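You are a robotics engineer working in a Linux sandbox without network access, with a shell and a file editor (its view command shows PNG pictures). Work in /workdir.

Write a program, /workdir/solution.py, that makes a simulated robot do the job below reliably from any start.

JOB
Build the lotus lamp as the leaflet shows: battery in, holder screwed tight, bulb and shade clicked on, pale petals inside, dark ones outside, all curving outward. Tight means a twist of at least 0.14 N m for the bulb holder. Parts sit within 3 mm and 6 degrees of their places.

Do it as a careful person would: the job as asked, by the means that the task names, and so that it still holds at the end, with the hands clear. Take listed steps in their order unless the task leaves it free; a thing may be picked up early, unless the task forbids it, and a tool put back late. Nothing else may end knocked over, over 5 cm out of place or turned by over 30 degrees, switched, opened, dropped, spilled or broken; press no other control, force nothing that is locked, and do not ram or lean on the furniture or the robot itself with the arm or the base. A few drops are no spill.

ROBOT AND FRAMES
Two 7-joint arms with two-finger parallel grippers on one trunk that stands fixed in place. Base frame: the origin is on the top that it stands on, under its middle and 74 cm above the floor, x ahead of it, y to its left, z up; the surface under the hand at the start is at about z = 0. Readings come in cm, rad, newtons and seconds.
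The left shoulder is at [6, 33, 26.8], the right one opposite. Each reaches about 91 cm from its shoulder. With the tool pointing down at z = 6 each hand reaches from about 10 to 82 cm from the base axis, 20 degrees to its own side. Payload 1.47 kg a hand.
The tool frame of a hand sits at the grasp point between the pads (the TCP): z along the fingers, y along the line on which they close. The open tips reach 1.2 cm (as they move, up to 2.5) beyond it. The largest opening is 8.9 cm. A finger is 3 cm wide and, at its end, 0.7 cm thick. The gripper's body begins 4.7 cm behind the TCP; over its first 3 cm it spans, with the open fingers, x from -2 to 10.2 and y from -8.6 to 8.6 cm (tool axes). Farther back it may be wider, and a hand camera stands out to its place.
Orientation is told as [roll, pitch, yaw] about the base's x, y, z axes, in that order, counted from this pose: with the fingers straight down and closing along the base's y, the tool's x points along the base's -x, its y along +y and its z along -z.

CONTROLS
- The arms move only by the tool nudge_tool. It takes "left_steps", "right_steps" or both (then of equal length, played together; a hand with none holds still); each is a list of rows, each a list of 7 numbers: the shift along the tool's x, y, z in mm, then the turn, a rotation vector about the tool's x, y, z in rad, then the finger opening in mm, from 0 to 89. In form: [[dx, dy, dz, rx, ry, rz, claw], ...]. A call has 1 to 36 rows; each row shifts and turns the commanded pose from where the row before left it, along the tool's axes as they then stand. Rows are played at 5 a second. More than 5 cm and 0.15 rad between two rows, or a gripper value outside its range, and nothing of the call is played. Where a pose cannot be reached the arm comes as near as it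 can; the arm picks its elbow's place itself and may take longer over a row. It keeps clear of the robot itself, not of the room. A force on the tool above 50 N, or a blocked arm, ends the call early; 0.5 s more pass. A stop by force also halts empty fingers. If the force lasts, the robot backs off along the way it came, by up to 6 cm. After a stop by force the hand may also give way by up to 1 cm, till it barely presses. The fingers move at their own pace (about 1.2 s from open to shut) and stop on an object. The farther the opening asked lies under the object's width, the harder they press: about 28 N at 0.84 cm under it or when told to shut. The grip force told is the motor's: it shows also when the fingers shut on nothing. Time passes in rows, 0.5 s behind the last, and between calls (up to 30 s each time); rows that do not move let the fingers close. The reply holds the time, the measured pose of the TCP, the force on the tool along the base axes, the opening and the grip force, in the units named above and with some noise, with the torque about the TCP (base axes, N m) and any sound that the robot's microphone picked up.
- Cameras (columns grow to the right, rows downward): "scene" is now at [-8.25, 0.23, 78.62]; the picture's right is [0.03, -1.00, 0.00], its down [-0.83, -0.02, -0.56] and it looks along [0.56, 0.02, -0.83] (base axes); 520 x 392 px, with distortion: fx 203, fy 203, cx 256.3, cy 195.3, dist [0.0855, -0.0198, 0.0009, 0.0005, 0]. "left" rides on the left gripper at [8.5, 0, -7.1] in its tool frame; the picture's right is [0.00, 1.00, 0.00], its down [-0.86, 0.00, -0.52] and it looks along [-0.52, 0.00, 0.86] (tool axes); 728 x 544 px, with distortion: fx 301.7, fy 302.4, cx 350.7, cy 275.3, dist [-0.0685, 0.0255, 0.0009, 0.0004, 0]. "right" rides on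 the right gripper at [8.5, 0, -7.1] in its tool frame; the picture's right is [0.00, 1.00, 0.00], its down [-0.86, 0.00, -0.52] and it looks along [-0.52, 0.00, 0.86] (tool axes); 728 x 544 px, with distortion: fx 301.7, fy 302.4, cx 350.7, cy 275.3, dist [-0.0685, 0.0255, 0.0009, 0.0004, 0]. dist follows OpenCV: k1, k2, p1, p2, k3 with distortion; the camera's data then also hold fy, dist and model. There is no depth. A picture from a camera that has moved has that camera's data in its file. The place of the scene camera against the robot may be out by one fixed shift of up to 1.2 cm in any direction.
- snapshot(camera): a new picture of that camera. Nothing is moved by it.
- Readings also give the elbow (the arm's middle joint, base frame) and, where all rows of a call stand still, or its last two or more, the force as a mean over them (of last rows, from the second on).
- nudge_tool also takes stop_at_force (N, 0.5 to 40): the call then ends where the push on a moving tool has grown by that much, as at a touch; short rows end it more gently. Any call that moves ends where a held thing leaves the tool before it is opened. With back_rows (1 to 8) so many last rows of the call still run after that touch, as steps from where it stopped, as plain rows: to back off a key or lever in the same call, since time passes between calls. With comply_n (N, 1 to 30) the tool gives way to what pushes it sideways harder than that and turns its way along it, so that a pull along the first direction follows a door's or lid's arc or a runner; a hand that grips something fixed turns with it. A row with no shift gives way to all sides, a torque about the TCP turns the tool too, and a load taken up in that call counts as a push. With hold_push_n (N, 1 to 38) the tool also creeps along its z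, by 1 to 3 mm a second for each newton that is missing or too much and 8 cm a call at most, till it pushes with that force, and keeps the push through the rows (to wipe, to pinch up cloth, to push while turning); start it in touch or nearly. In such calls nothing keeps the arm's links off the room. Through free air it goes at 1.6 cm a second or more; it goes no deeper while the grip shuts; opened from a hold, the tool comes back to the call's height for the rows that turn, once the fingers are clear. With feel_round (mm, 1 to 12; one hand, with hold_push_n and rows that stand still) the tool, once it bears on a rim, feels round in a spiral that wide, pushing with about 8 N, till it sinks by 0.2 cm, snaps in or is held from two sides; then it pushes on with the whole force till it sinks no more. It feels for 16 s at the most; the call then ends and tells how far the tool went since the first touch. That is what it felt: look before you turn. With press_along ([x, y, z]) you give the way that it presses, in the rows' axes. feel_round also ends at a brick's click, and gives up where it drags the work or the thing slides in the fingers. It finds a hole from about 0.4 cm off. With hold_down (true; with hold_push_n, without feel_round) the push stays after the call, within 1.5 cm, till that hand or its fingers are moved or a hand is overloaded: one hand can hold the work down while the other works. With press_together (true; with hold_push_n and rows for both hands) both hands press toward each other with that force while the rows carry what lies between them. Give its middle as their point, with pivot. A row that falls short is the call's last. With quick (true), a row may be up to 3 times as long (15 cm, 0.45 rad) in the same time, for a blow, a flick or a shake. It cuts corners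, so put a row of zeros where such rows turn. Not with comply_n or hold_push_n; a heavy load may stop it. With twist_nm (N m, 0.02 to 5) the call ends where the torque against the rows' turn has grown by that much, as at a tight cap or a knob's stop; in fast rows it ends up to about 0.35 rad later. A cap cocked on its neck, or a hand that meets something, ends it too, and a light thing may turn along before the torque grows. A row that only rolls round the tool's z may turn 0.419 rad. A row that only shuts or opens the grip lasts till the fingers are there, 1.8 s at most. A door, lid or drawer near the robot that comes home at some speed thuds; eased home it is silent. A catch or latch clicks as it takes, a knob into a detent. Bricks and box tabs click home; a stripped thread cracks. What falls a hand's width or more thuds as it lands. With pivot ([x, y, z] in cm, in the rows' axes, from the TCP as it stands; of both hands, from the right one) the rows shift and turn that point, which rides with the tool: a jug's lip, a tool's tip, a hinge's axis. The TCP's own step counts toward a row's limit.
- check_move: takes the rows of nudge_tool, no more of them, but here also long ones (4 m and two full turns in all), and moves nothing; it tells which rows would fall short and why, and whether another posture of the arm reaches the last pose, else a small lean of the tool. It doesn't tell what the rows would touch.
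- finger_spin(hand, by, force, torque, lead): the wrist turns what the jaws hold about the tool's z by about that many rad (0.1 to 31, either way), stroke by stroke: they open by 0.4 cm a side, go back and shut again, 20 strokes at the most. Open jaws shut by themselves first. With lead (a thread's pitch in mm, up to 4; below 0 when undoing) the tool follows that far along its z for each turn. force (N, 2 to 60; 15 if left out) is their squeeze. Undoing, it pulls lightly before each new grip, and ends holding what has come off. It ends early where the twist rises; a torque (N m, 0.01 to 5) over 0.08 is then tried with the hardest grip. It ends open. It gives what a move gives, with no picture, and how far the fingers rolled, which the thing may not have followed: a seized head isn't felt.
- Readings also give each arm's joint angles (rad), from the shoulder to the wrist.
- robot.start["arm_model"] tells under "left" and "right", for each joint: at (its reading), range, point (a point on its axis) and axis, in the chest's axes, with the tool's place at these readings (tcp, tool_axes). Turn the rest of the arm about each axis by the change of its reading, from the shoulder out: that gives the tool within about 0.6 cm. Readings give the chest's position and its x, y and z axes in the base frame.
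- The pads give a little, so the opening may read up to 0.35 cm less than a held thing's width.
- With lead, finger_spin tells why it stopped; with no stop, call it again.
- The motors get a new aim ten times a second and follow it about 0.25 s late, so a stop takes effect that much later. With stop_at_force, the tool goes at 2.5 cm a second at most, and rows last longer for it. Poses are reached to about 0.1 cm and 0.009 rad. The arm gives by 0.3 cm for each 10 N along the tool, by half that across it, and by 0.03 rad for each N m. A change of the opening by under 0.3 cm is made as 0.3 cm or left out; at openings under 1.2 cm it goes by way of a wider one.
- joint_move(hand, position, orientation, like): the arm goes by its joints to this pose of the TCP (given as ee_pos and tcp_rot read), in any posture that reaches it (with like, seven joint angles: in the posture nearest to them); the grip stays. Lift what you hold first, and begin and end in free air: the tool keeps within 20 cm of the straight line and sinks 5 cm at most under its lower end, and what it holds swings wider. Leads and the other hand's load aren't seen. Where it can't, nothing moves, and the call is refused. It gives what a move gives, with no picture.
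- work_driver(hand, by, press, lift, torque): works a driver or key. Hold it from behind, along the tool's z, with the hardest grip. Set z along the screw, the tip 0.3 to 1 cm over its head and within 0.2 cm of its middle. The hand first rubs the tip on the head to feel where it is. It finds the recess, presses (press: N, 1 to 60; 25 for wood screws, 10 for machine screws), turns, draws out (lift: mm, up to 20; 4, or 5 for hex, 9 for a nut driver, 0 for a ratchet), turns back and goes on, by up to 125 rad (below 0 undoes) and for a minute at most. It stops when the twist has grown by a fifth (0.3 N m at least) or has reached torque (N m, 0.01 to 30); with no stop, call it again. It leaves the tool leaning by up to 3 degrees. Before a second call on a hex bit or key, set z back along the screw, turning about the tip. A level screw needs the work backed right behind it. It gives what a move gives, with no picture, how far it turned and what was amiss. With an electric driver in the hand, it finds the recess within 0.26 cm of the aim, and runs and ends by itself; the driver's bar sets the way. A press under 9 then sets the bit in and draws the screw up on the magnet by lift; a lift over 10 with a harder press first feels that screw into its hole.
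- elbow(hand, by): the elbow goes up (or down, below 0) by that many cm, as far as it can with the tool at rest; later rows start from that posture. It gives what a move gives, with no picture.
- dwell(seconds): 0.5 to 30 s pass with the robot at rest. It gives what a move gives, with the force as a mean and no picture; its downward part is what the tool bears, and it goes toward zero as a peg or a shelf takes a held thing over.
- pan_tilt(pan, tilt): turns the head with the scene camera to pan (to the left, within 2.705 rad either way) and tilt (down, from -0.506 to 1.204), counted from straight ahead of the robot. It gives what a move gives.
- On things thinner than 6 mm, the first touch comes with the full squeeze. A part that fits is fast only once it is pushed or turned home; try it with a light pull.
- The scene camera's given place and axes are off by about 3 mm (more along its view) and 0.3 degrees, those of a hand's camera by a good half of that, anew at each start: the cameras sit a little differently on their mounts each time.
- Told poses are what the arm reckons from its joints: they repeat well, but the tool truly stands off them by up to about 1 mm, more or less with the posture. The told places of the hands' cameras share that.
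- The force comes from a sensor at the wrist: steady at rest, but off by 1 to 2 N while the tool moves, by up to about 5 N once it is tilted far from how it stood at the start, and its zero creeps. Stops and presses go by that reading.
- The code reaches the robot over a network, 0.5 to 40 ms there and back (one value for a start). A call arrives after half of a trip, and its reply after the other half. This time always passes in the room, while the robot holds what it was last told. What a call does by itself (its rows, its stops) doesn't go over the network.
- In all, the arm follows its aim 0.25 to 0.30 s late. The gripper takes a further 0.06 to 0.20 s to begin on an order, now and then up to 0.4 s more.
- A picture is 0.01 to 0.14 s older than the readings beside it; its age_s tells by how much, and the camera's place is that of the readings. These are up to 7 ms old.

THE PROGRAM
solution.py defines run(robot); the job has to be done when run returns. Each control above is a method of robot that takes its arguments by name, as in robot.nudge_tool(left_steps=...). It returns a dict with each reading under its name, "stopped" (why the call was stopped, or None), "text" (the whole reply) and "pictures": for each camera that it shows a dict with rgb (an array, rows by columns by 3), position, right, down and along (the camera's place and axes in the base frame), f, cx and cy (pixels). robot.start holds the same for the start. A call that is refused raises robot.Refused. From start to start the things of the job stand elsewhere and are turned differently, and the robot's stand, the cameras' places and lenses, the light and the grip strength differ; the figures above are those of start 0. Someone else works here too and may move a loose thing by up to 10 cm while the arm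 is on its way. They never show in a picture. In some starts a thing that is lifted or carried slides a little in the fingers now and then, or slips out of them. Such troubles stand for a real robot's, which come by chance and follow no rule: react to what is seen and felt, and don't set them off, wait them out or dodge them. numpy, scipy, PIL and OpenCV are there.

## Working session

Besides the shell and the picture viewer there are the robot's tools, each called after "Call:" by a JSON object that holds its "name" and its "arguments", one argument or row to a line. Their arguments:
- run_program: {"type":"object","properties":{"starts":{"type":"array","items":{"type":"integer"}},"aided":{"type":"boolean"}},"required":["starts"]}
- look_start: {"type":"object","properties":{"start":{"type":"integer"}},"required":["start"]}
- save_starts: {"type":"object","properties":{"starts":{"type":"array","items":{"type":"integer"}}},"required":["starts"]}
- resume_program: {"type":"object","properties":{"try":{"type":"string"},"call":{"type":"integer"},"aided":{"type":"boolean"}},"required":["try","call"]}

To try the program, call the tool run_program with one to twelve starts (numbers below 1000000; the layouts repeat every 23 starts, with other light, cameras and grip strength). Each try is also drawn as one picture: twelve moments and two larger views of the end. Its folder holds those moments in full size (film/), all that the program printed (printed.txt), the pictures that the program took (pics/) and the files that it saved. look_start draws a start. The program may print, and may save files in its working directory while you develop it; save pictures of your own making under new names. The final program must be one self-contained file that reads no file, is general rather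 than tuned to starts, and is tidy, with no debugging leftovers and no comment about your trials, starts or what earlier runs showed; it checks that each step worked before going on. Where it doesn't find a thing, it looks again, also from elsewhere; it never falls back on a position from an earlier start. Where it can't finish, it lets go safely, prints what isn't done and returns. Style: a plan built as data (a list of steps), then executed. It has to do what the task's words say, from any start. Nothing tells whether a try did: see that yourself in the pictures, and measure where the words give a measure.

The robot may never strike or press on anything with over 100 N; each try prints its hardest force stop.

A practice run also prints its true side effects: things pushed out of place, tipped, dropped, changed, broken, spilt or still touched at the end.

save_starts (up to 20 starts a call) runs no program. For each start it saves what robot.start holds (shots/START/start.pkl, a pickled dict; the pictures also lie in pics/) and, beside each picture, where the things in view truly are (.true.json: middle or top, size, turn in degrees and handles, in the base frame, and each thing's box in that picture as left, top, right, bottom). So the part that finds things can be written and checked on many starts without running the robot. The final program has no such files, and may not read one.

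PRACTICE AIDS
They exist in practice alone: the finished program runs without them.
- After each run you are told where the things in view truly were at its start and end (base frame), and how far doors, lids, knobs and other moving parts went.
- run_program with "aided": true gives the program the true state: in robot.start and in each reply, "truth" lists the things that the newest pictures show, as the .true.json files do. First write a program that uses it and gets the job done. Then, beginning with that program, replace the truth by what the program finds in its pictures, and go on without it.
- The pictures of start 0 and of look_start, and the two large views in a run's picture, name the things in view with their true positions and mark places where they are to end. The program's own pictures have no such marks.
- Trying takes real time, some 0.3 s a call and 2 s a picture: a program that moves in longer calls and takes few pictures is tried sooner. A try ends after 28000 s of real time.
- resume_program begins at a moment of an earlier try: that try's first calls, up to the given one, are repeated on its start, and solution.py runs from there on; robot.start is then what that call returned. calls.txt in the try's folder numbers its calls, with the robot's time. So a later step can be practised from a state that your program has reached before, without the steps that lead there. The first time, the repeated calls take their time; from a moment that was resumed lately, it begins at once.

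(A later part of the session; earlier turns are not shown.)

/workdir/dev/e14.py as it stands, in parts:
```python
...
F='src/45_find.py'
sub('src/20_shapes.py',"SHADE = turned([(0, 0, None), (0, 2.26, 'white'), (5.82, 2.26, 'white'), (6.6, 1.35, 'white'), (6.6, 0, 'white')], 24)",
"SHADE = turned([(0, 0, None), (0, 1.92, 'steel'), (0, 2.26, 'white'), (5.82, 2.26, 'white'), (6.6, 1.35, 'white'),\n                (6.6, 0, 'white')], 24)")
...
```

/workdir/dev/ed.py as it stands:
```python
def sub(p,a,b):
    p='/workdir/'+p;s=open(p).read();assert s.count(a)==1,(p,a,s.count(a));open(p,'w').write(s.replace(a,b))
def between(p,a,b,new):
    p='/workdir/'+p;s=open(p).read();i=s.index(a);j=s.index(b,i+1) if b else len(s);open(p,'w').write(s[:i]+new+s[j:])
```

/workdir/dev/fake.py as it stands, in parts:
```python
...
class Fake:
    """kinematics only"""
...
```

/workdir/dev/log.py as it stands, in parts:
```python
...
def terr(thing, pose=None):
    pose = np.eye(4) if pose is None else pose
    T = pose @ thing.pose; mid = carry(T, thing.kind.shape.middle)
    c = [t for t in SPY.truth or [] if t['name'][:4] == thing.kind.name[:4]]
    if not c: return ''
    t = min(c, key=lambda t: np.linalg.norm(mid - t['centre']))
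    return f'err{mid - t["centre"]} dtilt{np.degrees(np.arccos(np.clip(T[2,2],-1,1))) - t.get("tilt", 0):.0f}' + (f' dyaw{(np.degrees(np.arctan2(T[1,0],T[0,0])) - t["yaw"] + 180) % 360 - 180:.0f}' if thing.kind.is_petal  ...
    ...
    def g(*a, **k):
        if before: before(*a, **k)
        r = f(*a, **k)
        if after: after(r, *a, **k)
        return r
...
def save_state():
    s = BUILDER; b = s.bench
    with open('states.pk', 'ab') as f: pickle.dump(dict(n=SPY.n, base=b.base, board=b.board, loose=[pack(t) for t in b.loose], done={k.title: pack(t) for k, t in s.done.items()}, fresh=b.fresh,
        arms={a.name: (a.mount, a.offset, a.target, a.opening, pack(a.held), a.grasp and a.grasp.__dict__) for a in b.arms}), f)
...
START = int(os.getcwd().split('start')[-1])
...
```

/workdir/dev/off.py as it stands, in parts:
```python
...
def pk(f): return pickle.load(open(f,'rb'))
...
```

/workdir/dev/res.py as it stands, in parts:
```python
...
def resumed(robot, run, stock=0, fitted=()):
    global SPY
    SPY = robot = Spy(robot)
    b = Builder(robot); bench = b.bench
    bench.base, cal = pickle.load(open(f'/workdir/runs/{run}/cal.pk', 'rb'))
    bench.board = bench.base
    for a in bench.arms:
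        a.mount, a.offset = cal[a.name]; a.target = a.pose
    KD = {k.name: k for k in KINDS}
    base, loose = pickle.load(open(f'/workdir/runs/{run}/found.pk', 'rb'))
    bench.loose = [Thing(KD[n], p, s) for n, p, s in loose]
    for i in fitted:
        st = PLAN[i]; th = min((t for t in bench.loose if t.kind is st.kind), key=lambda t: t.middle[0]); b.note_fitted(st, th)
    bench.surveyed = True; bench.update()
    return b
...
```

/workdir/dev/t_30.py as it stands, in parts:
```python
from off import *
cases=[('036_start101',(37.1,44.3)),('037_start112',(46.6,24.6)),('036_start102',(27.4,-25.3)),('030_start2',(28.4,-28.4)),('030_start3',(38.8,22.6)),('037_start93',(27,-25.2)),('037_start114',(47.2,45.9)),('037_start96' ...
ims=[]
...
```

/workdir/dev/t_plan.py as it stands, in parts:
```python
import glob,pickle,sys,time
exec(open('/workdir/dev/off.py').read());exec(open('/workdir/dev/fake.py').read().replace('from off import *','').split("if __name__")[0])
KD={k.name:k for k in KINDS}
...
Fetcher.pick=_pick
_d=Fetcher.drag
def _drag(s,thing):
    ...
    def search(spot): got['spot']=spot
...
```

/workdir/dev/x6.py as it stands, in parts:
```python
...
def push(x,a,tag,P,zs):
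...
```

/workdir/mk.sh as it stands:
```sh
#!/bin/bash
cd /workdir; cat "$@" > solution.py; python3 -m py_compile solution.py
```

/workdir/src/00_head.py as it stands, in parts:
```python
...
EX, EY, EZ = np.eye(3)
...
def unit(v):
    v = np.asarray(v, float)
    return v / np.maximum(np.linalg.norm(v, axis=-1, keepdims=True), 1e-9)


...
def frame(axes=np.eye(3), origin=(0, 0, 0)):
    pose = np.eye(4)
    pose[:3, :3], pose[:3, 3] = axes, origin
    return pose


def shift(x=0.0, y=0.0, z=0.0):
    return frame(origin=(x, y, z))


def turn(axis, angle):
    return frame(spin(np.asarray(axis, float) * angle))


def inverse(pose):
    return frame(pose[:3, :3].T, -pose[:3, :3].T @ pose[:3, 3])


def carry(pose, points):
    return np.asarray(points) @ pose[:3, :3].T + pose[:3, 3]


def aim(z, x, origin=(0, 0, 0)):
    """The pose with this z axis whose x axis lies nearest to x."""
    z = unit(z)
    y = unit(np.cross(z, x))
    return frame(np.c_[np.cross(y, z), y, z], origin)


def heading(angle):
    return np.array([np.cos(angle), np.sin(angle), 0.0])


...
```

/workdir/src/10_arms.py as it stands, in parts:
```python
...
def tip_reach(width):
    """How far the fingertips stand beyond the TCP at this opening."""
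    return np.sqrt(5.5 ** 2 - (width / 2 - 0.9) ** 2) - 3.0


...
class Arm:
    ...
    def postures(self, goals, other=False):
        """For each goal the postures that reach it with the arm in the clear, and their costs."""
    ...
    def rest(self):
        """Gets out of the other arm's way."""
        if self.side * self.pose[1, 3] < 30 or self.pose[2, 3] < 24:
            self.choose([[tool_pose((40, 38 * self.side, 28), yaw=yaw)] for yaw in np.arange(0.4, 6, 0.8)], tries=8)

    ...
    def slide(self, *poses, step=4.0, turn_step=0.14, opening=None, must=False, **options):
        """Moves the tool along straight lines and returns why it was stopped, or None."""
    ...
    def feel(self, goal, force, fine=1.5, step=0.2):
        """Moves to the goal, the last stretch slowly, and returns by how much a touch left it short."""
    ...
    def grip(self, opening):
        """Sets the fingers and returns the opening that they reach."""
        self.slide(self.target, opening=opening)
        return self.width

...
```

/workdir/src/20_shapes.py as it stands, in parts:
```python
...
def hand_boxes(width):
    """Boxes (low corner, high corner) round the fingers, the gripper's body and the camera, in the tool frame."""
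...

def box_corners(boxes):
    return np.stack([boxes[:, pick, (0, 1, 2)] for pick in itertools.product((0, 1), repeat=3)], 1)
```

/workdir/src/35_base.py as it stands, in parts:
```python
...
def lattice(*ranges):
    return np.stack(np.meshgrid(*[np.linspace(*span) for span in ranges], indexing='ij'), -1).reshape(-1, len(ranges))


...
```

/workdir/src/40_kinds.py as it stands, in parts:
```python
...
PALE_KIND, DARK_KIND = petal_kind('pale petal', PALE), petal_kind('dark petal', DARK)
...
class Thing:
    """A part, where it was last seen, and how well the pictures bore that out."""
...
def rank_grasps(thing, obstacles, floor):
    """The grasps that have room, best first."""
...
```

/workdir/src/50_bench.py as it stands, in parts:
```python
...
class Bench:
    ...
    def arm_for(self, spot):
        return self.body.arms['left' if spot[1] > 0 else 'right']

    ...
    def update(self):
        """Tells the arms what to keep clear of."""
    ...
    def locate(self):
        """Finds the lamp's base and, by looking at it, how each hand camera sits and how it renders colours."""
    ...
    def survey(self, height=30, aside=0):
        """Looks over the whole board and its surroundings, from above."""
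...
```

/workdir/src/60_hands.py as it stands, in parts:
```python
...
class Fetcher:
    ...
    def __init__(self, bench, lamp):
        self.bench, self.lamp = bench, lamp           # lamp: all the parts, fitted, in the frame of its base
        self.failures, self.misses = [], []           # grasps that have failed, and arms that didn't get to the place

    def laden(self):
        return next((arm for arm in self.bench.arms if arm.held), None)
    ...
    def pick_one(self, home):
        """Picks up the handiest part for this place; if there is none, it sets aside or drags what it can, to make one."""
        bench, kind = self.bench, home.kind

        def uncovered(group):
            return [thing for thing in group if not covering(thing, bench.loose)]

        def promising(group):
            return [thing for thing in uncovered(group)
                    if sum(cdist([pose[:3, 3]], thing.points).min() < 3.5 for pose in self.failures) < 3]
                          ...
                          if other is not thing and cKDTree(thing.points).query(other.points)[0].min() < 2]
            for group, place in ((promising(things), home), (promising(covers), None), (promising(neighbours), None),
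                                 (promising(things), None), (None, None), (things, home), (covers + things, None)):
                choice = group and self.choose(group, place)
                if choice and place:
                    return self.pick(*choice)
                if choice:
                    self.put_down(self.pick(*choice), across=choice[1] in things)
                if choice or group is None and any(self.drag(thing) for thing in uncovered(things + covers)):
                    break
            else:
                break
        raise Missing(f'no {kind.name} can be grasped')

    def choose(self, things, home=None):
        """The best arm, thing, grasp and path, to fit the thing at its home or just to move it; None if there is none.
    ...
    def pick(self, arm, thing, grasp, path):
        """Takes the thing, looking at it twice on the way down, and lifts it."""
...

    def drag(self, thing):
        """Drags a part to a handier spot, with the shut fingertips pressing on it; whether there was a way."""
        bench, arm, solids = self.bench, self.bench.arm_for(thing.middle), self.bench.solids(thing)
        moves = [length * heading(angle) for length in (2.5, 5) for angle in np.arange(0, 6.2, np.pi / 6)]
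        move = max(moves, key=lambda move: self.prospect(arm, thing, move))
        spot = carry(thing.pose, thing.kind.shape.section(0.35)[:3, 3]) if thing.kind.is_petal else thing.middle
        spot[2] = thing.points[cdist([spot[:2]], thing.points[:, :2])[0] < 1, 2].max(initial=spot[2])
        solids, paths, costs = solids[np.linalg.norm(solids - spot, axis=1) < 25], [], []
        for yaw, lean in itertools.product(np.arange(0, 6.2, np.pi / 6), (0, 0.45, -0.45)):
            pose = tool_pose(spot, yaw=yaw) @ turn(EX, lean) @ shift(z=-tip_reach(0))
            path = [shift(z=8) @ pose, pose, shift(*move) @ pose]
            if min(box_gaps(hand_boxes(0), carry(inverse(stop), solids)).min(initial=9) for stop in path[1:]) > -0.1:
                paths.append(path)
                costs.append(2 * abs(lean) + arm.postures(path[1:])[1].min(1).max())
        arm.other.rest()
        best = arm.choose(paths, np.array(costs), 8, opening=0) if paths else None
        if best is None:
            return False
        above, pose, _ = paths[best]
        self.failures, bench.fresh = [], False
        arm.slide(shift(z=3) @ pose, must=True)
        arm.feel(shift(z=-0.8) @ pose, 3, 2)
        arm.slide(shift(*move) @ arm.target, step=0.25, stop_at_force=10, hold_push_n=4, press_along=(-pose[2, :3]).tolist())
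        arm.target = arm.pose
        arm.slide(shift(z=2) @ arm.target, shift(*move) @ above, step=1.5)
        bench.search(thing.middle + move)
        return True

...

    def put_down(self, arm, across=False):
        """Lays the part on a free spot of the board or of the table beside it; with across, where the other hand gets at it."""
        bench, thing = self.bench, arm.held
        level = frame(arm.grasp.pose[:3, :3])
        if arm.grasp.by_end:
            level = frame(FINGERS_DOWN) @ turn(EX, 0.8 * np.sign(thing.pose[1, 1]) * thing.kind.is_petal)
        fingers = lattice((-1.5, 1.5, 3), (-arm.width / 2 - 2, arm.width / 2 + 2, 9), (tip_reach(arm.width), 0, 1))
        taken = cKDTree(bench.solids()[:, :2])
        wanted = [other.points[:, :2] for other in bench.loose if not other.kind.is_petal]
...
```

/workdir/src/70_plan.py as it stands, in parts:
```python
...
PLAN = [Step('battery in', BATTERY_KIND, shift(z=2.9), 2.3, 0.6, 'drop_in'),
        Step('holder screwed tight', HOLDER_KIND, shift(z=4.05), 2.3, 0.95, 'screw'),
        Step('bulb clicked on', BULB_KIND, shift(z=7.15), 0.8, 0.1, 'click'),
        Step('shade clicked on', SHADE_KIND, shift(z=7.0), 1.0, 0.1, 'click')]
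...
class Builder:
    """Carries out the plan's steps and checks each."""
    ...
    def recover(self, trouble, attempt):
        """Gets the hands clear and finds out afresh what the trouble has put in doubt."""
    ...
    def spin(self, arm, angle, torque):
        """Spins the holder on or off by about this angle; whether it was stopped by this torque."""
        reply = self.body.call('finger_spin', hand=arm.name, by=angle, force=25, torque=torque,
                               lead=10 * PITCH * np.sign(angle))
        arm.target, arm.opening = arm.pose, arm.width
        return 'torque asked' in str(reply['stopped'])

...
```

View /workdir/v/a.png

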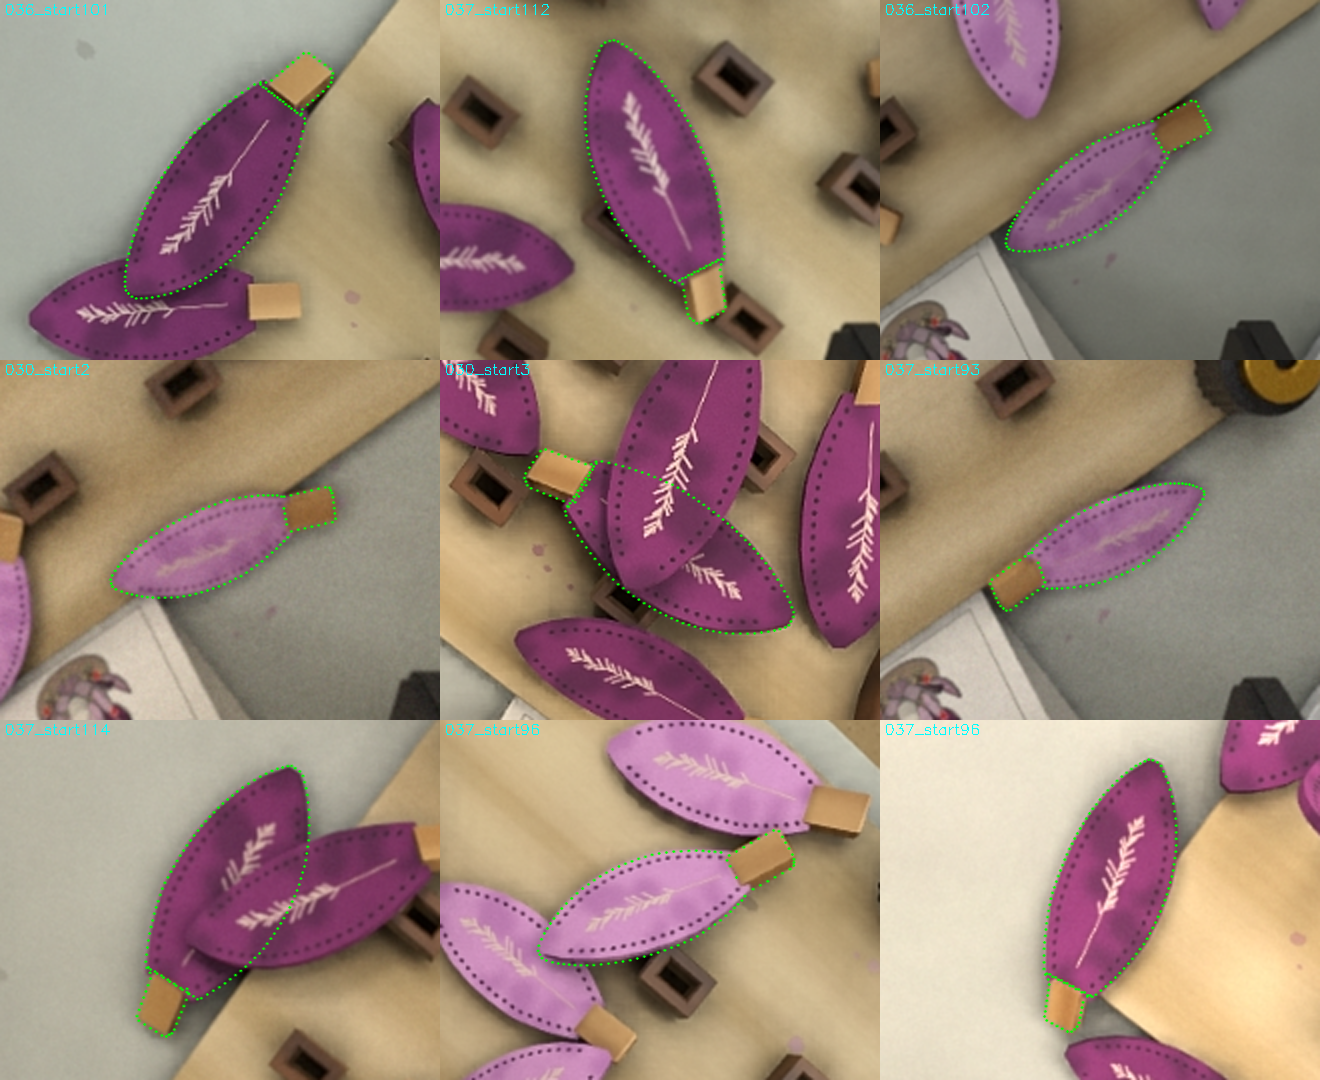

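```bash
cd /workdir/dev; grep -n "FIXTURES\|def floor_height" -A3 ../src/35_base.py | head -50; cat > e20.py <<'E'
from ed import *
s=open('/workdir/src/60_hands.py').read()
a=s.index("    def drag(self, thing):"); b=s.index("    def put_down(self, arm, across=False):")
s=s[:a]+'''    def push(self, thing):
        """Pushes a part to a handier spot with the sides of the fingertips; whether there was a way."""
        bench, arm, plans, costs = self.bench, self.bench.arm_for(thing.middle), [], []
        for way in map(heading, np.arange(0, 6.2, np.pi / 6)):
            for pose, opening, length in self.strokes(thing, way):
                repeats = sum(np.linalg.norm(pose[:3, 3] - spot) < 1.5 for spot in self.pushes)
                cost = 3 * repeats + 0.4 * (opening == 0) - self.prospect(arm, thing, length * way)
                for flip in (0, np.pi):
                    start, end = (pose @ shift(x) @ turn(EZ, flip) for x in (-0.8, length))
                    plans.append(([shift(z=9) @ start, start, end], opening, length * way))
                    costs.append(5 * cost)
        arm.other.rest()
        best = arm.choose([path for path, _, _ in plans], np.array(costs), 10) if plans else None
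        if best is None:
            return False
        (above, start, end), opening, move = plans[best]
        self.failures, bench.fresh = [], False
        self.pushes.append(start[:3, 3] + 0.8 * unit(move))
        arm.grip(opening)
        arm.slide(shift(z=4) @ start, must=True)
        if arm.feel(start, 3) < 0.4:
            arm.feel(end @ inverse(start) @ arm.target, 6, 9, 0.3)
            arm.slide(shift(*-0.5 * unit(move)) @ arm.target)
        arm.slide(shift(z=9) @ arm.target, step=1.5)
        bench.search(thing.middle + move)
        return True

    def strokes(self, thing, way):
        """Level strokes that push the thing this way and touch nothing else: pose at the touch, opening and length."""
        ground = thing.middle + lattice((-12, 12, 61), (-12, 12, 61), (0, 0, 1))
        ground[:, 2] = self.bench.floor(ground) - 0.15
        solids = np.r_[self.bench.solids(thing), ground]
        solids = solids[np.linalg.norm(solids - thing.middle, axis=1) < 30]
        for height, opening in itertools.product(np.arange(0.15, thing.points[:, 2].max(), 0.89), (3, 0)):
            pose = aim(-EZ, way, np.r_[thing.middle[:2], height + tip_reach(opening)])
            boxes = np.r_[hand_boxes(opening), np.sort(hand_boxes(opening) * (-1, 1, 1), 1)]
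            touch = sweep(boxes, carry(inverse(pose), thing.points), -0.05)[0].min(initial=99)
            enters, leaves = sweep(boxes, carry(inverse(pose), solids), 0.25)
            free = enters[leaves > touch - 0.8].min(initial=99) - touch
            lengths = [length for length in sorted({min(free, 2.5), min(free, 5)}) if length > 1.5 and touch < 0.5]
            lengths = [length for length in lengths if sweep(boxes, carry(inverse(pose), self.pushed(thing, length * way).points),
                                                             -0.05)[0].min(initial=99) < touch + length + 0.7]
            if lengths:
                return [(pose @ shift(touch), opening, length) for length in lengths]
        return []

    def pushed(self, thing, move):
        """The thing as it would lie after this move, level and on the floor."""
        across = thing.pose[:3, 0]
        level = spin(np.cross(across, unit(across * (1, 1, 0))) * thing.kind.is_petal)
        moved = Thing(thing.kind, frame(level, thing.middle + move) @ shift(*-thing.middle) @ thing.pose)
        moved.pose[2, 3] -= (moved.points[:, 2] - self.bench.floor(moved.points)).min()
        return moved

    def prospect(self, arm, thing, move):
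        """How good a grasp is to be had on the thing once it is pushed by this move, less for what it would run into."""
        bench, solids = self.bench, self.bench.solids(thing)
        swept = np.concatenate([thing.points + share * move for share in (0.25, 0.5, 0.75, 1)])
        gaps, nearest = cKDTree(solids[:, :2]).query(swept[:, :2], 3)
        blocked = ((gaps < 0.5) & (solids[nearest, 2] > swept[:, 2:] + 0.3)).any(1).mean()
        floor, grasps = bench.floor(swept), rank_grasps(self.pushed(thing, move), solids, bench.floor)[:12]
        strains = arm.postures([grasp.pose for grasp in grasps])[1].min(1) if grasps else []
        merit = max([grasp.merit - 0.4 * strain for grasp, strain in zip(grasps, strains)] + [-1])
        return merit - 30 * (blocked + np.mean(floor < 0)) - 3 * np.mean(swept[:, 2] < floor - 0.3) + 0.05 * np.linalg.norm(move)

'''+s[b:]
s=s.replace("self.drag(thing)","self.push(thing)").replace("it sets aside or drags what it can","it sets aside or pushes what it can")
s=s.replace("""        self.failures, self.misses = [], []           # grasps that have failed, and arms that didn't get to the place
""","""        self.failures, self.misses = [], []           # grasps that have failed, and arms that didn't get to the place
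        self.pushes = []                              # where parts have been pushed
""")
open('/workdir/src/60_hands.py','w').write(s)
sub('src/20_shapes.py','''def box_corners(boxes):''','''def sweep(boxes, points, margin):
    """How far the boxes go along x until they come within the margin of each point in their way, and until they are past it."""
    over = np.maximum(boxes[:, 0] - points[:, None], points[:, None] - boxes[:, 1])
    point, box = np.nonzero(over[..., 1:].max(-1) < margin)
    return points[point, 0] - boxes[box, 1, 0] - margin, points[point, 0] - boxes[box, 0, 0] + margin


def box_corners(boxes):''')
E
python3 e20.py; sed -i 's/Fetcher, .drag./Fetcher, "push"/' log.py; sed -i 's/Fetcher\.drag/Fetcher.push/g' t_plan.py
cat > t_31.py <<'E'
import glob,pickle,sys,time
exec(open('/workdir/dev/off.py').read());exec(open('/workdir/dev/fake.py').read().replace('from off import *','').split("if __name__")[0])
cases=[('036_start101',(37.1,44.3)),('037_start112',(46.6,24.6)),('036_start102',(27.4,-25.3)),('030_start2',(28.4,-28.4)),('030_start3',(38.8,22.6)),('037_start93',(27,-25.2)),('037_start114',(47.2,45.9)),('037_start96',(54.5,-15.4)),('037_start96',(32.4,44.5))]
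for run,c in cases:
    b,f=pk(f'/workdir/runs/{run}/found.pk');f=[Thing(KD[n],T,s) for n,T,s in f]
    t=min(f,key=lambda t:np.linalg.norm(t.middle[:2]-c))
    B=Builder(Fake(int(run.split('start')[1])%23,False));B.bench.base=B.bench.board=b;B.bench.loose=[t];B.bench.surveyed=True;B.bench.update()
    F=B.fetcher;arm=B.bench.arm_for(t.middle);out=[];c0=time.process_time()
    for a in np.arange(0,6.2,np.pi/6):
        for pose,o,l in F.strokes(t,heading(a)): out.append((F.prospect(arm,t,l*heading(a))-.4*(o==0),round(np.degrees(a)),o,round(l,1),round(pose[2,3]-tip_reach(o),2)))
    print(run,t.middle,len(out),round(time.process_time()-c0),[(round(o[0],1),)+o[1:] for o in sorted(out)[::-1][:5]])
E
python3 t_31.py | sed 's/np.float64//g'
```

```text
59:def floor_height(points):
60-    """The height of the board or the table under points in the board's frame; beyond the table there is room below it."""
61-    x, y, _ = points.T
62-    return np.select([x > 22.2, (x > -15.8) & (x < 19.7) & (np.abs(y) < 41.3)], [-2, BOARD_TOP], 0.0)
--
65:BASE_POINTS, FIXTURES = base_points(), fixture_points()
66-BOARD = np.array([spot for spot in lattice((-14, 19, 23), (-40, 40, 54), (BOARD_TOP, 0, 1)) if np.hypot(*spot[:2]) > 12])
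67-ROOM_CORNER = np.array([-62.5, -59.3, 1.0])
68-
036_start101 [37.12 44.3   1.26] 22 2 [((2.2), 90, 3, 5, (1.04)), ((2.1), 120, 3, 5, (1.04)), ((2.1), 330, 3, (3.3), (0.15)), ((2.1), 30, 3, 2.5, (1.04)), ((2.0), 30, 3, 5, (1.04))]
037_start112 [46.58 24.59  2.62] 7 2 [((1.8), 120, 3, 2.5, (1.04)), ((1.6), 120, 3, (2.9), (1.04)), ((1.3), 90, 0, 2.5, (1.04)), ((1.0), 30, 3, (1.9), (1.04)), ((0.9), 270, 0, 5, (1.04))]
036_start102 [ 27.45 -25.32   0.67] 9 1 [((0.9), 30, 3, (2.0), (0.15)), ((0.8), 0, 0, 2.5, (0.15)), ((0.8), 0, 0, (2.7), (0.15)), ((0.6), 240, 0, 2.5, (1.04)), ((0.1), 60, 3, (1.8), (0.15))]
030_start2 [ 28.45 -28.37   1.14] 14 2 [((1.1), 0, 3, 2.5, (1.93)), ((1.0), 240, 0, 2.5, (1.04)), ((0.9), 240, 0, 5, (1.04)), ((0.7), 30, 0, 2.5, (1.04)), ((0.6), 0, 3, (4.8), (1.93))]
030_start3 [38.83 22.61  2.41] 8 2 [((1.8), 270, 0, 5, (1.04)), ((1.7), 90, 3, (3.2), (1.04)), ((1.5), 270, 0, 2.5, (1.04)), ((1.3), 90, 3, 2.5, (1.04)), ((0.8), 240, 0, 2.5, (1.93))]
037_start93 [ 27.01 -25.22   0.89] 13 2 [((1.5), 30, 3, (3.5), (0.15)), ((1.5), 30, 3, 2.5, (0.15)), ((1.5), 180, 3, (4.3), (1.04)), ((1.3), 180, 3, 2.5, (1.04)), ((1.2), 0, 0, 2.5, (0.15))]
037_start114 [47.21 45.93  0.74] 16 1 [((2.0), 30, 3, 5, (1.04)), ((1.9), 30, 3, 2.5, (1.04)), ((1.6), 330, 3, 2.5, (0.15)), ((1.6), 210, 3, 2.5, (0.15)), ((1.5), 300, 3, 2.5, (0.15))]
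037_start96 [ 54.51 -15.36   2.02] 14 2 [((2.2), 120, 3, (3.0), (1.04)), ((2.2), 120, 3, 2.5, (1.04)), ((2.1), 330, 3, (1.8), (1.04)), ((2.1), 150, 3, (2.2), (1.04)), ((2.1), 300, 3, 2.5, (1.04))]
037_start96 [32.36 44.54  0.92] 20 1 [((2.0), 60, 3, 5, (1.04)), ((1.9), 90, 3, 5, (1.04)), ((1.8), 30, 3, 5, (1.04)), ((1.8), 0, 3, (2.2), (0.15)), ((1.7), 330, 3, (2.4), (0.15))]
```

```bash
cd /workdir; python3 - <<'E'
import sys; sys.path.insert(0,'dev')
from ed import *
sub('src/60_hands.py','np.arange(0.15, thing.points[:, 2].max(), 0.89)','np.arange(0.15, thing.points[:, 2].max() - 0.6, 0.89)')
E
cat > dev/x19.py <<'E'

def _build(s):
    global BUILDER
    BUILDER = s
    b = s.bench
    b.locate(); b.survey(); save_state()
    def best(t): return max([g.merit for g in rank_grasps(t, b.solids(t), b.floor)], default=-9)
    for c in {9: [(37.1, 44.3)], 20: [(46.6, 24.6)], 10: [(27.4, -25.3)], 2: [(28.4, -28.4)], 1: [(27, -25.2)], 4: [(54.5, -15.4), (32.4, 44.5)]}[START % 23]:
        t = min(b.loose, key=lambda t: np.linalg.norm(t.middle[:2] - c))
        for k in range(4):
            print('RES target', t.kind.name, t.middle, best(t), terr(t))
            try:
                ch = k and s.fetcher.choose([t], Thing(t.kind, b.base @ PLAN[4 if t.kind is PALE_KIND else 12].seat))
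                if ch:
                    s.fetcher.put_down(s.fetcher.pick(*ch)); break
                old = list(b.loose)
                s.fetcher.push(t)
                near = min([u for u in b.loose if u.kind is t.kind], key=lambda u: np.linalg.norm(u.middle - t.middle))
                print('RES after', near.middle - t.middle, best(near), terr(near)); t = near
            except Trouble as e:
                print('RES !!!!', e); s.recover(e, 0)
                t = min([u for u in b.loose if u.kind is t.kind], key=lambda u: np.linalg.norm(u.middle - t.middle))
Builder.build = _build
E
./mk.sh src/*.py dev/devlib.py dev/log.py dev/x19.py
```

```text
(no output)
```

Call:
{"name": "run_program", "arguments": {
  "starts": [124,135,125,117,116,119],
  "aided": true
}}

```text
start 124: the program ran to its end; ended at 202 s after 118 calls; force stops 0; side effects: none; picture: runs/039_start124/film.png
truly, at the start (base frame, cm): battery pack middle [38.2, -31.7, 2.6], turned 110.0 degrees; pale lamp petal middle [60.1, -0.4, 1.4], turned 147.0 degrees; pale lamp petal middle [28.4, -23.7, 1.1], turned -114.0 degrees; pale lamp petal middle [51.6, -29.8, 2.0], turned 126.0 degrees; pale lamp petal middle [37.0, -38.1, 1.1], turned 129.0 degrees; pale lamp petal middle [49.4, -19.8, 1.9], turned 172.0 degrees; pale lamp petal middle [59.8, -22.2, 1.4], turned 8.0 degrees; pale lamp petal middle [40.5, -24.1, 2.2], turned 47.0 degrees; pale lamp petal middle [34.5, -11.0, 1.4], turned -91.0 degrees; dark lamp petal middle [60.5, -13.1, 2.2], turned -157.0 degrees; dark lamp petal middle [59.8, 27.6, 4.2], turned 13.0 degrees; dark lamp petal middle [61.2, 45.5, 1.0], turned -37.0 degrees; dark lamp petal middle [39.0, 15.6, 1.6], turned 165.0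 degrees; dark lamp petal middle [30.6, 43.0, 1.5], turned 42.0 degrees; dark lamp petal middle [37.1, 44.3, 1.3], turned 89.0 degrees; dark lamp petal middle [43.7, 32.9, 3.1], turned -4.0 degrees
truly, at the end (base frame, cm): battery pack middle [38.2, -31.7, 2.6], turned 110.0 degrees; pale lamp petal middle [60.1, -0.4, 1.4], turned 147.0 degrees; pale lamp petal middle [28.4, -23.7, 1.1], turned -114.0 degrees; pale lamp petal middle [51.6, -29.8, 2.0], turned 126.0 degrees; pale lamp petal middle [37.0, -38.1, 1.1], turned 129.0 degrees; pale lamp petal middle [49.4, -19.8, 1.9], turned 172.0 degrees; pale lamp petal middle [59.7, -22.2, 1.4], turned 9.0 degrees; pale lamp petal middle [40.5, -24.1, 2.2], turned 47.0 degrees; pale lamp petal middle [34.5, -11.0, 1.4], turned -91.0 degrees; dark lamp petal middle [60.5, -13.1, 2.2], turned -157.0 degrees; dark lamp petal middle [59.8, 27.6, 4.2], turned 13.0 degrees; dark lamp petal middle [61.2, 45.5, 1.0], turned -37.0 degrees; dark lamp petal middle [39.0, 15.6, 1.6], turned 165.0 degrees; dark lamp petal middle [30.1, 43.1, 1.6], turned 76.0 degrees; dark lamp petal middle [26.9, 48.5, 0.7], turned 97.0 degrees; dark lamp petal middle [43.7, 32.9, 3.1], turned -4.0 degrees
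0 steps 0 troubles  Not done: battery in, holder screwed tight, bulb clicked on, RES end cpu62 mem244

start 135: the program ran to its end; ended at 147 s after 92 calls; force stops 0; side effects: none; picture: runs/039_start135/film.png
truly, at the start (base frame, cm): battery pack middle [33.3, -26.5, 2.6], turned 161.0 degrees; pale lamp petal middle [63.1, -22.6, 1.0], turned 87.0 degrees; pale lamp petal middle [57.5, -38.3, 1.4], turned 167.0 degrees; pale lamp petal middle [38.4, -41.7, 1.2], turned -173.0 degrees; pale lamp petal middle [47.1, -32.6, 2.6], turned -168.0 degrees; pale lamp petal middle [59.6, -12.7, 1.4], turned -158.0 degrees; pale lamp petal middle [44.8, -35.1, 1.4], turned -107.0 degrees; pale lamp petal middle [32.9, -18.5, 1.4], turned -49.0 degrees; pale lamp petal middle [31.9, -36.6, 1.7], turned 45.0 degrees; dark lamp petal middle [64.0, -4.9, 1.3], turned -95.0 degrees; dark lamp petal middle [55.9, 14.5, 2.6], turned -37.0 degrees; dark lamp petal middle [46.6, 24.6, 2.6], turned -31.0 degrees; dark lamp petal middle [65.1, 5.1, 1.0], turned -175.0 degrees; dark lamp petal middle [61.7, 16.1, 1.8], turned -126.0 degrees; dark lamp petal middle [37.0, 30.6, 1.6], turned -145.0 degrees; dark lamp petal middle [33.3, 14.0, 2.3], turned 57.0 degrees
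truly, at the end (base frame, cm): battery pack middle [33.3, -26.5, 2.6], turned 161.0 degrees; pale lamp petal middle [63.1, -22.6, 1.0], turned 87.0 degrees; pale lamp petal middle [57.5, -38.3, 1.4], turned 167.0 degrees; pale lamp petal middle [38.4, -41.7, 1.2], turned -173.0 degrees; pale lamp petal middle [47.1, -32.6, 2.6], turned -168.0 degrees; pale lamp petal middle [59.6, -12.7, 1.4], turned -158.0 degrees; pale lamp petal middle [44.8, -35.1, 1.4], turned -107.0 degrees; pale lamp petal middle [32.9, -18.5, 1.4], turned -49.0 degrees; pale lamp petal middle [31.9, -36.6, 1.7], turned 45.0 degrees; dark lamp petal middle [64.0, -4.9, 1.3], turned -95.0 degrees; dark lamp petal middle [55.9, 14.5, 2.6], turned -37.0 degrees; dark lamp petal middle [38.2, 44.8, 0.7], turned 72.0 degrees; dark lamp petal middle [65.1, 5.1, 1.0], turned -175.0 degrees; dark lamp petal middle [61.7, 16.1, 1.8], turned -126.0 degrees; dark lamp petal middle [37.0, 30.6, 1.6], turned -145.0 degrees; dark lamp petal middle [33.3, 14.0, 2.3], turned 57.0 degrees
0 steps 0 troubles  Not done: battery in, holder screwed tight, bulb clicked on, RES end cpu59 mem242

start 125: the program ran to its end; ended at 124 s after 72 calls; force stops 0; side effects: none; picture: runs/039_start125/film.png
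truly, at the start (base frame, cm): battery pack middle [55.9, -22.4, 2.6], turned 25.0 degrees; pale lamp petal middle [59.0, -8.1, 1.4], turned 63.0 degrees; pale lamp petal middle [37.9, -26.3, 2.4], turned -111.0 degrees; pale lamp petal middle [46.0, -37.6, 2.0], turned -173.0 degrees; pale lamp petal middle [61.4, -17.3, 1.3], turned 43.0 degrees; pale lamp petal middle [27.4, -25.3, 0.7], turned -177.0 degrees; pale lamp petal middle [62.2, -37.8, 1.1], turned -34.0 degrees; pale lamp petal middle [36.5, -12.7, 1.4], turned 122.0 degrees; pale lamp petal middle [35.2, -37.2, 1.4], turned -126.0 degrees; dark lamp petal middle [37.5, 46.5, 1.0], turned -45.0 degrees; dark lamp petal middle [61.3, 4.8, 1.5], turned 140.0 degrees; dark lamp petal middle [53.8, 30.3, 3.2], turned 125.0 degrees; dark lamp petal middle [49.3, 22.1, 3.1], turned 83.0 degrees; dark lamp petal middle [37.7, 23.6, 3.1], turned 105.0 degrees; dark lamp petal middle [47.1, 42.4, 1.6], turned -85.0 degrees; dark lamp petal middle [45.6, 14.4, 1.6], turned -107.0 degrees
truly, at the end (base frame, cm): battery pack middle [55.9, -22.4, 2.6], turned 25.0 degrees; pale lamp petal middle [59.0, -8.1, 1.4], turned 63.0 degrees; pale lamp petal middle [37.9, -26.3, 2.4], turned -111.0 degrees; pale lamp petal middle [46.0, -37.6, 2.0], turned -173.0 degrees; pale lamp petal middle [61.4, -17.3, 1.3], turned 43.0 degrees; pale lamp petal middle [26.3, -25.9, 0.5], turned -171.0 degrees; pale lamp petal middle [62.2, -37.8, 1.1], turned -34.0 degrees; pale lamp petal middle [36.5, -12.7, 1.4], turned 122.0 degrees; pale lamp petal middle [35.2, -37.2, 1.4], turned -126.0 degrees; dark lamp petal middle [37.5, 46.5, 1.0], turned -45.0 degrees; dark lamp petal middle [61.3, 4.8, 1.5], turned 140.0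 degrees; dark lamp petal middle [53.8, 30.3, 3.2], turned 125.0 degrees; dark lamp petal middle [49.3, 22.1, 3.1], turned 83.0 degrees; dark lamp petal middle [37.7, 23.6, 3.1], turned 105.0 degrees; dark lamp petal middle [47.1, 42.4, 1.6], turned -85.0 degrees; dark lamp petal middle [45.6, 14.4, 1.6], turned -107.0 degrees
0 steps 0 troubles  Not done: battery in, holder screwed tight, bulb clicked on, RES end cpu53 mem246

start 117: the program ran to its end; ended at 154 s after 99 calls; force stops 0; side effects: none; picture: runs/039_start117/film.png
truly, at the start (base frame, cm): battery pack middle [63.0, -26.2, 2.6], turned 26.0 degrees; pale lamp petal middle [28.4, -28.5, 1.1], turned 163.0 degrees; pale lamp petal middle [58.8, -43.6, 1.3], turned 109.0 degrees; pale lamp petal middle [63.3, -20.3, 1.1], turned 35.0 degrees; pale lamp petal middle [52.3, -32.7, 3.1], turned 172.0 degrees; pale lamp petal middle [52.7, -43.0, 1.9], turned 91.0 degrees; pale lamp petal middle [49.3, -36.0, 1.9], turned 93.0 degrees; pale lamp petal middle [32.2, -16.6, 1.4], turned -141.0 degrees; pale lamp petal middle [36.6, -38.7, 1.4], turned -178.0 degrees; dark lamp petal middle [60.3, 11.9, 4.5], turned 12.0 degrees; dark lamp petal middle [55.5, 42.2, 1.0], turned 23.0 degrees; dark lamp petal middle [41.3, 35.9, 2.3], turned 157.0 degrees; dark lamp petal middle [35.3, 11.5, 1.6], turned 81.0 degrees; dark lamp petal middle [35.0, 28.2, 2.9], turned -10.0 degrees; dark lamp petal middle [37.0, 31.1, 1.6], turned -98.0 degrees; dark lamp petal middle [33.7, 17.0, 7.1], turned 90.0 degrees
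truly, at the end (base frame, cm): battery pack middle [63.0, -26.2, 2.6], turned 26.0 degrees; pale lamp petal middle [40.0, -22.9, 1.4], turned -9.0 degrees; pale lamp petal middle [58.8, -43.6, 1.3], turned 109.0 degrees; pale lamp petal middle [63.3, -20.3, 1.1], turned 35.0 degrees; pale lamp petal middle [52.3, -32.7, 3.1], turned 172.0 degrees; pale lamp petal middle [52.7, -43.0, 1.9], turned 91.0 degrees; pale lamp petal middle [49.3, -36.0, 1.9], turned 93.0 degrees; pale lamp petal middle [32.2, -16.6, 1.4], turned -141.0 degrees; pale lamp petal middle [36.6, -38.7, 1.4], turned -178.0 degrees; dark lamp petal middle [60.3, 11.9, 4.5], turned 12.0 degrees; dark lamp petal middle [55.5, 42.2, 1.0], turned 23.0 degrees; dark lamp petal middle [41.3, 35.9, 2.3], turned 157.0 degrees; dark lamp petal middle [35.3, 11.5, 1.6], turned 81.0 degrees; dark lamp petal middle [35.0, 28.2, 2.9], turned -10.0 degrees; dark lamp petal middle [37.0, 31.1, 1.6], turned -98.0 degrees; dark lamp petal middle [33.7, 17.0, 7.1], turned 90.0 degrees
0 steps 0 troubles  Not done: battery in, holder screwed tight, bulb clicked on, RES end cpu50 mem248

start 116: the program ran to its end; ended at 127 s after 72 calls; force stops 0; side effects: none; picture: runs/039_start116/film.png
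truly, at the start (base frame, cm): battery pack middle [48.2, -42.4, 1.5], turned -3.0 degrees; pale lamp petal middle [52.4, -10.4, 1.4], turned -139.0 degrees; pale lamp petal middle [38.4, -10.8, 1.4], turned -141.0 degrees; pale lamp petal middle [47.5, -22.2, 1.4], turned -10.0 degrees; pale lamp petal middle [61.9, -5.7, 1.4], turned -151.0 degrees; pale lamp petal middle [27.1, -25.3, 1.0], turned -14.0 degrees; pale lamp petal middle [58.5, -31.7, 1.4], turned -117.0 degrees; pale lamp petal middle [47.5, -30.4, 1.4], turned 87.0 degrees; pale lamp petal middle [62.8, -20.0, 1.4], turned 166.0 degrees; dark lamp petal middle [42.2, 45.5, 1.0], turned -27.0 degrees; dark lamp petal middle [50.1, 30.0, 7.1], turned 90.0 degrees; dark lamp petal middle [32.0, 44.6, 1.1], turned -19.0 degrees; dark lamp petal middle [48.7, 41.7, 1.7], turned 87.0 degrees; dark lamp petal middle [31.0, 32.5, 1.6], turned -23.0 degrees; dark lamp petal middle [39.7, 26.1, 2.3], turned 164.0 degrees; dark lamp petal middle [31.4, 20.1, 3.4], turned 60.0 degrees
truly, at the end (base frame, cm): battery pack middle [48.2, -42.4, 1.5], turned -3.0 degrees; pale lamp petal middle [52.4, -10.4, 1.4], turned -139.0 degrees; pale lamp petal middle [38.4, -10.8, 1.4], turned -141.0 degrees; pale lamp petal middle [47.5, -22.2, 1.4], turned -10.0 degrees; pale lamp petal middle [61.9, -5.7, 1.4], turned -151.0 degrees; pale lamp petal middle [26.1, -25.3, 0.5], turned -7.0 degrees; pale lamp petal middle [58.5, -31.7, 1.4], turned -117.0 degrees; pale lamp petal middle [47.5, -30.4, 1.4], turned 87.0 degrees; pale lamp petal middle [62.8, -20.0, 1.4], turned 166.0 degrees; dark lamp petal middle [42.2, 45.5, 1.0], turned -27.0 degrees; dark lamp petal middle [50.1, 30.0, 7.1], turned 90.0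 degrees; dark lamp petal middle [32.0, 44.6, 1.1], turned -19.0 degrees; dark lamp petal middle [48.7, 41.7, 1.7], turned 87.0 degrees; dark lamp petal middle [31.0, 32.5, 1.6], turned -23.0 degrees; dark lamp petal middle [39.7, 26.1, 2.3], turned 164.0 degrees; dark lamp petal middle [31.4, 20.1, 3.4], turned 60.0 degrees
0 steps 0 troubles  Not done: battery in, holder screwed tight, bulb clicked on, RES end cpu50 mem244

start 119: the program ran to its end; ended at 254 s after 144 calls; force stops 0; side effects: none; picture: runs/039_start119/film.png
truly, at the start (base frame, cm): battery pack middle [37.4, -34.1, 2.6], turned -101.0 degrees; pale lamp petal middle [54.6, -15.4, 1.9], turned -119.0 degrees; pale lamp petal middle [48.4, -12.5, 1.5], turned 179.0 degrees; pale lamp petal middle [30.8, -32.5, 1.4], turned 177.0 degrees; pale lamp petal middle [59.7, 12.2, 1.4], turned 59.0 degrees; pale lamp petal middle [46.7, -38.4, 1.0], turned 173.0 degrees; pale lamp petal middle [34.7, -11.3, 1.4], turned 161.0 degrees; pale lamp petal middle [60.5, -14.7, 1.4], turned -157.0 degrees; pale lamp petal middle [42.5, -15.2, 2.3], turned 60.0 degrees; dark lamp petal middle [55.5, 21.8, 3.0], turned 102.0 degrees; dark lamp petal middle [51.4, 26.6, 3.5], turned -158.0 degrees; dark lamp petal middle [32.4, 44.5, 1.1], turned -75.0 degrees; dark lamp petal middle [37.8, 14.7, 1.6], turned 141.0 degrees; dark lamp petal middle [62.7, 44.4, 1.1], turned -12.0 degrees; dark lamp petal middle [41.9, 38.0, 7.1], turned 90.0 degrees; dark lamp petal middle [46.4, 42.4, 1.6], turned 84.0 degrees
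truly, at the end (base frame, cm): battery pack middle [37.4, -34.1, 2.6], turned -101.0 degrees; pale lamp petal middle [56.1, -32.0, 1.5], turned 7.0 degrees; pale lamp petal middle [48.4, -12.5, 1.4], turned 179.0 degrees; pale lamp petal middle [30.8, -32.5, 1.4], turned 177.0 degrees; pale lamp petal middle [59.7, 12.3, 1.4], turned 59.0 degrees; pale lamp petal middle [46.7, -38.4, 1.0], turned 173.0 degrees; pale lamp petal middle [34.7, -11.3, 1.4], turned 161.0 degrees; pale lamp petal middle [60.8, -14.5, 1.4], turned -158.0 degrees; pale lamp petal middle [42.5, -15.3, 2.2], turned 65.0 degrees; dark lamp petal middle [55.5, 21.8, 3.0], turned 103.0 degrees; dark lamp petal middle [51.4, 26.7, 3.5], turned -158.0 degrees; dark lamp petal middle [32.6, 45.9, 0.7], turned -79.0 degrees; dark lamp petal middle [37.8, 14.7, 1.6], turned 141.0 degrees; dark lamp petal middle [62.7, 44.4, 1.1], turned -12.0 degrees; dark lamp petal middle [41.9, 38.0, 7.1], turned 90.0 degrees; dark lamp petal middle [46.4, 42.4, 1.6], turned 84.0 degrees
0 steps 0 troubles  Not done: battery in, holder screwed tight, bulb clicked on, RES end cpu80 mem245
```

```bash
cd /workdir; for s in 124 135 125 117 116 119; do echo == $s; grep -E "RES (target|after|!!!!|pick|put|dragged|EXC|  squeeze|  feel)" runs/039_start$s/log.txt | cut -c1-150; done
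```

```text
== 124
RES target dark petal [37.12 44.41  1.18] -9 err[ 0.02  0.11 -0.12] dtilt-0 dyaw1
RES   feel short0.00 F[0.2 0.2 0.1]
RES   feel short0.00 F[-0.1 -0.3  0.5]
RES dragged True
RES after [-1.73  4.56 -0.58] 1.4568554187350613 err[ 0.09  0.17 -0.1 ] dtilt0 dyaw0
RES target dark petal [35.39 48.97  0.6 ] 1.4568554187350613 err[ 0.09  0.17 -0.1 ] dtilt0 dyaw0
RES   feel short0.00 F[0.  0.  0.4]
RES   feel short0.00 F[ 0.3  0.3 -0.1]
RES dragged True
RES after [-2.83 -0.09  0.05] 1.8508616323860965 err[-0.03  0.08 -0.04] dtilt1 dyaw-0
RES target dark petal [32.57 48.88  0.66] 1.8508616323860965 err[-0.03  0.08 -0.04] dtilt1 dyaw-0
RES   feel short0.00 F[0.1 0.1 0.1]
RES   feel short0.00 F[ 0.2  0.2 -0.1]
RES dragged True
RES after [-2.94  0.03  0.02] 1.7510316352799675 err[-0.07  0.01 -0.03] dtilt1 dyaw-0
RES target dark petal [29.63 48.91  0.67] 1.7510316352799675 err[-0.07  0.01 -0.03] dtilt1 dyaw-0
RES   feel short0.00 F[0.1 0.3 0.2]
RES   feel short0.00 F[-0.1  0.3  0.1]
RES dragged True
RES after [-2.67 -0.2  -0.01] 1.7945787785695209 err[ 0.06  0.21 -0.04] dtilt1 dyaw0
== 135
RES target dark petal [46.66 24.55  2.57] -9 err[ 0.06 -0.05 -0.03] dtilt-0 dyaw-1
RES   feel short0.00 F[-0.1 -0.1  0.3]
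RES   feel short0.00 F[-0.2  0.   0.1]
RES dragged True
RES after [0.05 2.11 0.06] 2.0786658750481197 err[ 0.01 -0.14  0.03] dtilt-0 dyaw0
RES target dark petal [46.71 26.66  2.63] 2.0786658750481197 err[ 0.01 -0.14  0.03] dtilt-0 dyaw0
RES pick left dark petal [46.71 26.66  2.63] w1.6/3.0 at[-0.   -1.39  0.16] tilt0.26 m2.08 endFalse
RES   feel short0.00 F[-0.1  0.2  0.2]
RES   squeeze True w1.6/1.60 g13.3
RES put_down {}
RES   feel short0.00 F[-0.3  0.3  0.3]
== 125
RES target pale petal [ 27.43 -25.26   0.7 ] 1.7735994062624711 err[ 0.03  0.04 -0.  ] dtilt0 dyaw-1
RES   feel short0.00 F[-0.1 -0.3  0. ]
RES   feel short0.00 F[-0.1 -0.3  0.2]
RES dragged True
RES after [-1.06 -0.62 -0.18] -9 err[0.07 0.03 0.02] dtilt2 dyaw0
RES target pale petal [ 26.37 -25.87   0.52] -9 err[0.07 0.03 0.02] dtilt2 dyaw0
RES dragged False
RES after [0. 0. 0.] -9 err[0.07 0.03 0.02] dtilt2 dyaw0
RES target pale petal [ 26.37 -25.87   0.52] -9 err[0.07 0.03 0.02] dtilt2 dyaw0
RES dragged False
RES after [0. 0. 0.] -9 err[0.07 0.03 0.02] dtilt2 dyaw0
RES target pale petal [ 26.37 -25.87   0.52] -9 err[0.07 0.03 0.02] dtilt2 dyaw0
RES dragged False
RES after [0. 0. 0.] -9 err[0.07 0.03 0.02] dtilt2 dyaw0
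== 117
RES target pale petal [ 28.41 -28.44   1.07] 1.199569007568489 err[ 0.01  0.06 -0.03] dtilt-0 dyaw-1
RES   feel short0.00 F[-0.2 -0.1  0.2]
RES   feel short0.00 F[ 0.  -0.1  0.2]
RES dragged True
RES after [-1.07 -1.37 -0.32] 1.315866069265318 err[ 0.04  0.09 -0.15] dtilt1 dyaw0
RES target pale petal [ 27.34 -29.81   0.75] 1.315866069265318 err[ 0.04  0.09 -0.15] dtilt1 dyaw0
RES pick right pale petal [ 27.34 -29.81   0.75] w1.6/3.0 at[-0.    2.07 -0.58] tilt0.20 m1.32 endFalse
RES   feel short0.00 F[0.5 0.  0.1]
RES   squeeze True w1.57/1.60 g15.9
RES put_down {}
RES   feel short0.00 F[0.2 0.1 0.4]
== 116
RES target pale petal [ 27.01 -25.28   1.01] 0.5351651033023362 err[-0.09  0.02  0.01] dtilt1 dyaw-0
RES   feel short0.00 F[0.2 0.  0.1]
RES   feel short0.00 F[0.2 0.2 0.1]
RES dragged True
RES after [-0.96 -0.01 -0.48] -9 err[-0.04  0.01  0.03] dtilt1 dyaw-0
RES target pale petal [ 26.06 -25.29   0.53] -9 err[-0.04  0.01  0.03] dtilt1 dyaw-0
RES dragged False
RES after [0. 0. 0.] -9 err[-0.04  0.01  0.03] dtilt1 dyaw-0
RES target pale petal [ 26.06 -25.29   0.53] -9 err[-0.04  0.01  0.03] dtilt1 dyaw-0
RES dragged False
RES after [0. 0. 0.] -9 err[-0.04  0.01  0.03] dtilt1 dyaw-0
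RES target pale petal [ 26.06 -25.29   0.53] -9 err[-0.04  0.01  0.03] dtilt1 dyaw-0
RES dragged False
RES after [0. 0. 0.] -9 err[-0.04  0.01  0.03] dtilt1 dyaw-0
== 119
RES target pale petal [ 54.53 -15.36   2.05] -9 err[-0.07  0.04  0.15] dtilt1 dyaw1
RES   feel short0.00 F[0.2 0.3 0.5]
RES   feel short0.00 F[-0.1  0.1  0. ]
RES dragged True
RES after [ 0.6  -1.16  0.24] -9 err[ 0.03 -0.13 -0.  ] dtilt2 dyaw-1
RES target pale petal [ 55.13 -16.53   2.3 ] -9 err[ 0.03 -0.13 -0.  ] dtilt2 dyaw-1
RES   feel short0.00 F[ 0.   0.4 -0.2]
RES   feel short0.00 F[ 0.1  0.2 -0.2]
RES dragged True
RES after [ 2.48  4.76 -0.38] 1.1923542568049146 err[ 0.01 -0.07  0.02] dtilt0 dyaw1
RES target pale petal [ 57.61 -11.77   1.92] 1.1923542568049146 err[ 0.01 -0.07  0.02] dtilt0 dyaw1
RES pick right pale petal [ 57.61 -11.77   1.92] w1.6/2.4 at[ 0.   -2.15  0.67] tilt0.11 m1.19 endFalse
RES   feel short0.00 F[0.6 0.3 1.1]
RES   squeeze True w1.56/1.60 g9.9
RES put_down {}
RES   feel short0.00 F[ 0.4 -0.1  0.3]
RES target dark petal [32.37 44.47  1.02] -9 err[-0.03 -0.03 -0.08] dtilt-1 dyaw-1
RES   feel short0.00 F[0.2 0.2 0.5]
RES   feel short0.00 F[0.4 0.  0.3]
RES dragged True
RES after [-5.77 -9.44  0.3 ] 1.9289911230248384 err[ -5.99 -10.87   0.62] dtilt4 dyaw91
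RES target dark petal [26.61 35.03  1.32] 1.9289911230248384 err[ -5.99 -10.87   0.62] dtilt4 dyaw91
RES   feel short0.00 F[0.2 0.1 0.4]
RES   feel short0.17 F[ 0.2 -0.2  1.1]
RES dragged True
RES after [-2.19  3.19 -0.74] -9 err[-8.18 -7.68 -0.12] dtilt-0 dyaw93
RES target dark petal [24.42 38.22  0.58] -9 err[-8.18 -7.68 -0.12] dtilt-0 dyaw93
RES dragged False
RES after [0. 0. 0.] -9 err[-8.18 -7.68 -0.12] dtilt-0 dyaw93
RES target dark petal [24.42 38.22  0.58] -9 err[-8.18 -7.68 -0.12] dtilt-0 dyaw93
RES dragged False
RES after [0. 0. 0.] -9 err[-8.18 -7.68 -0.12] dtilt-0 dyaw93
```

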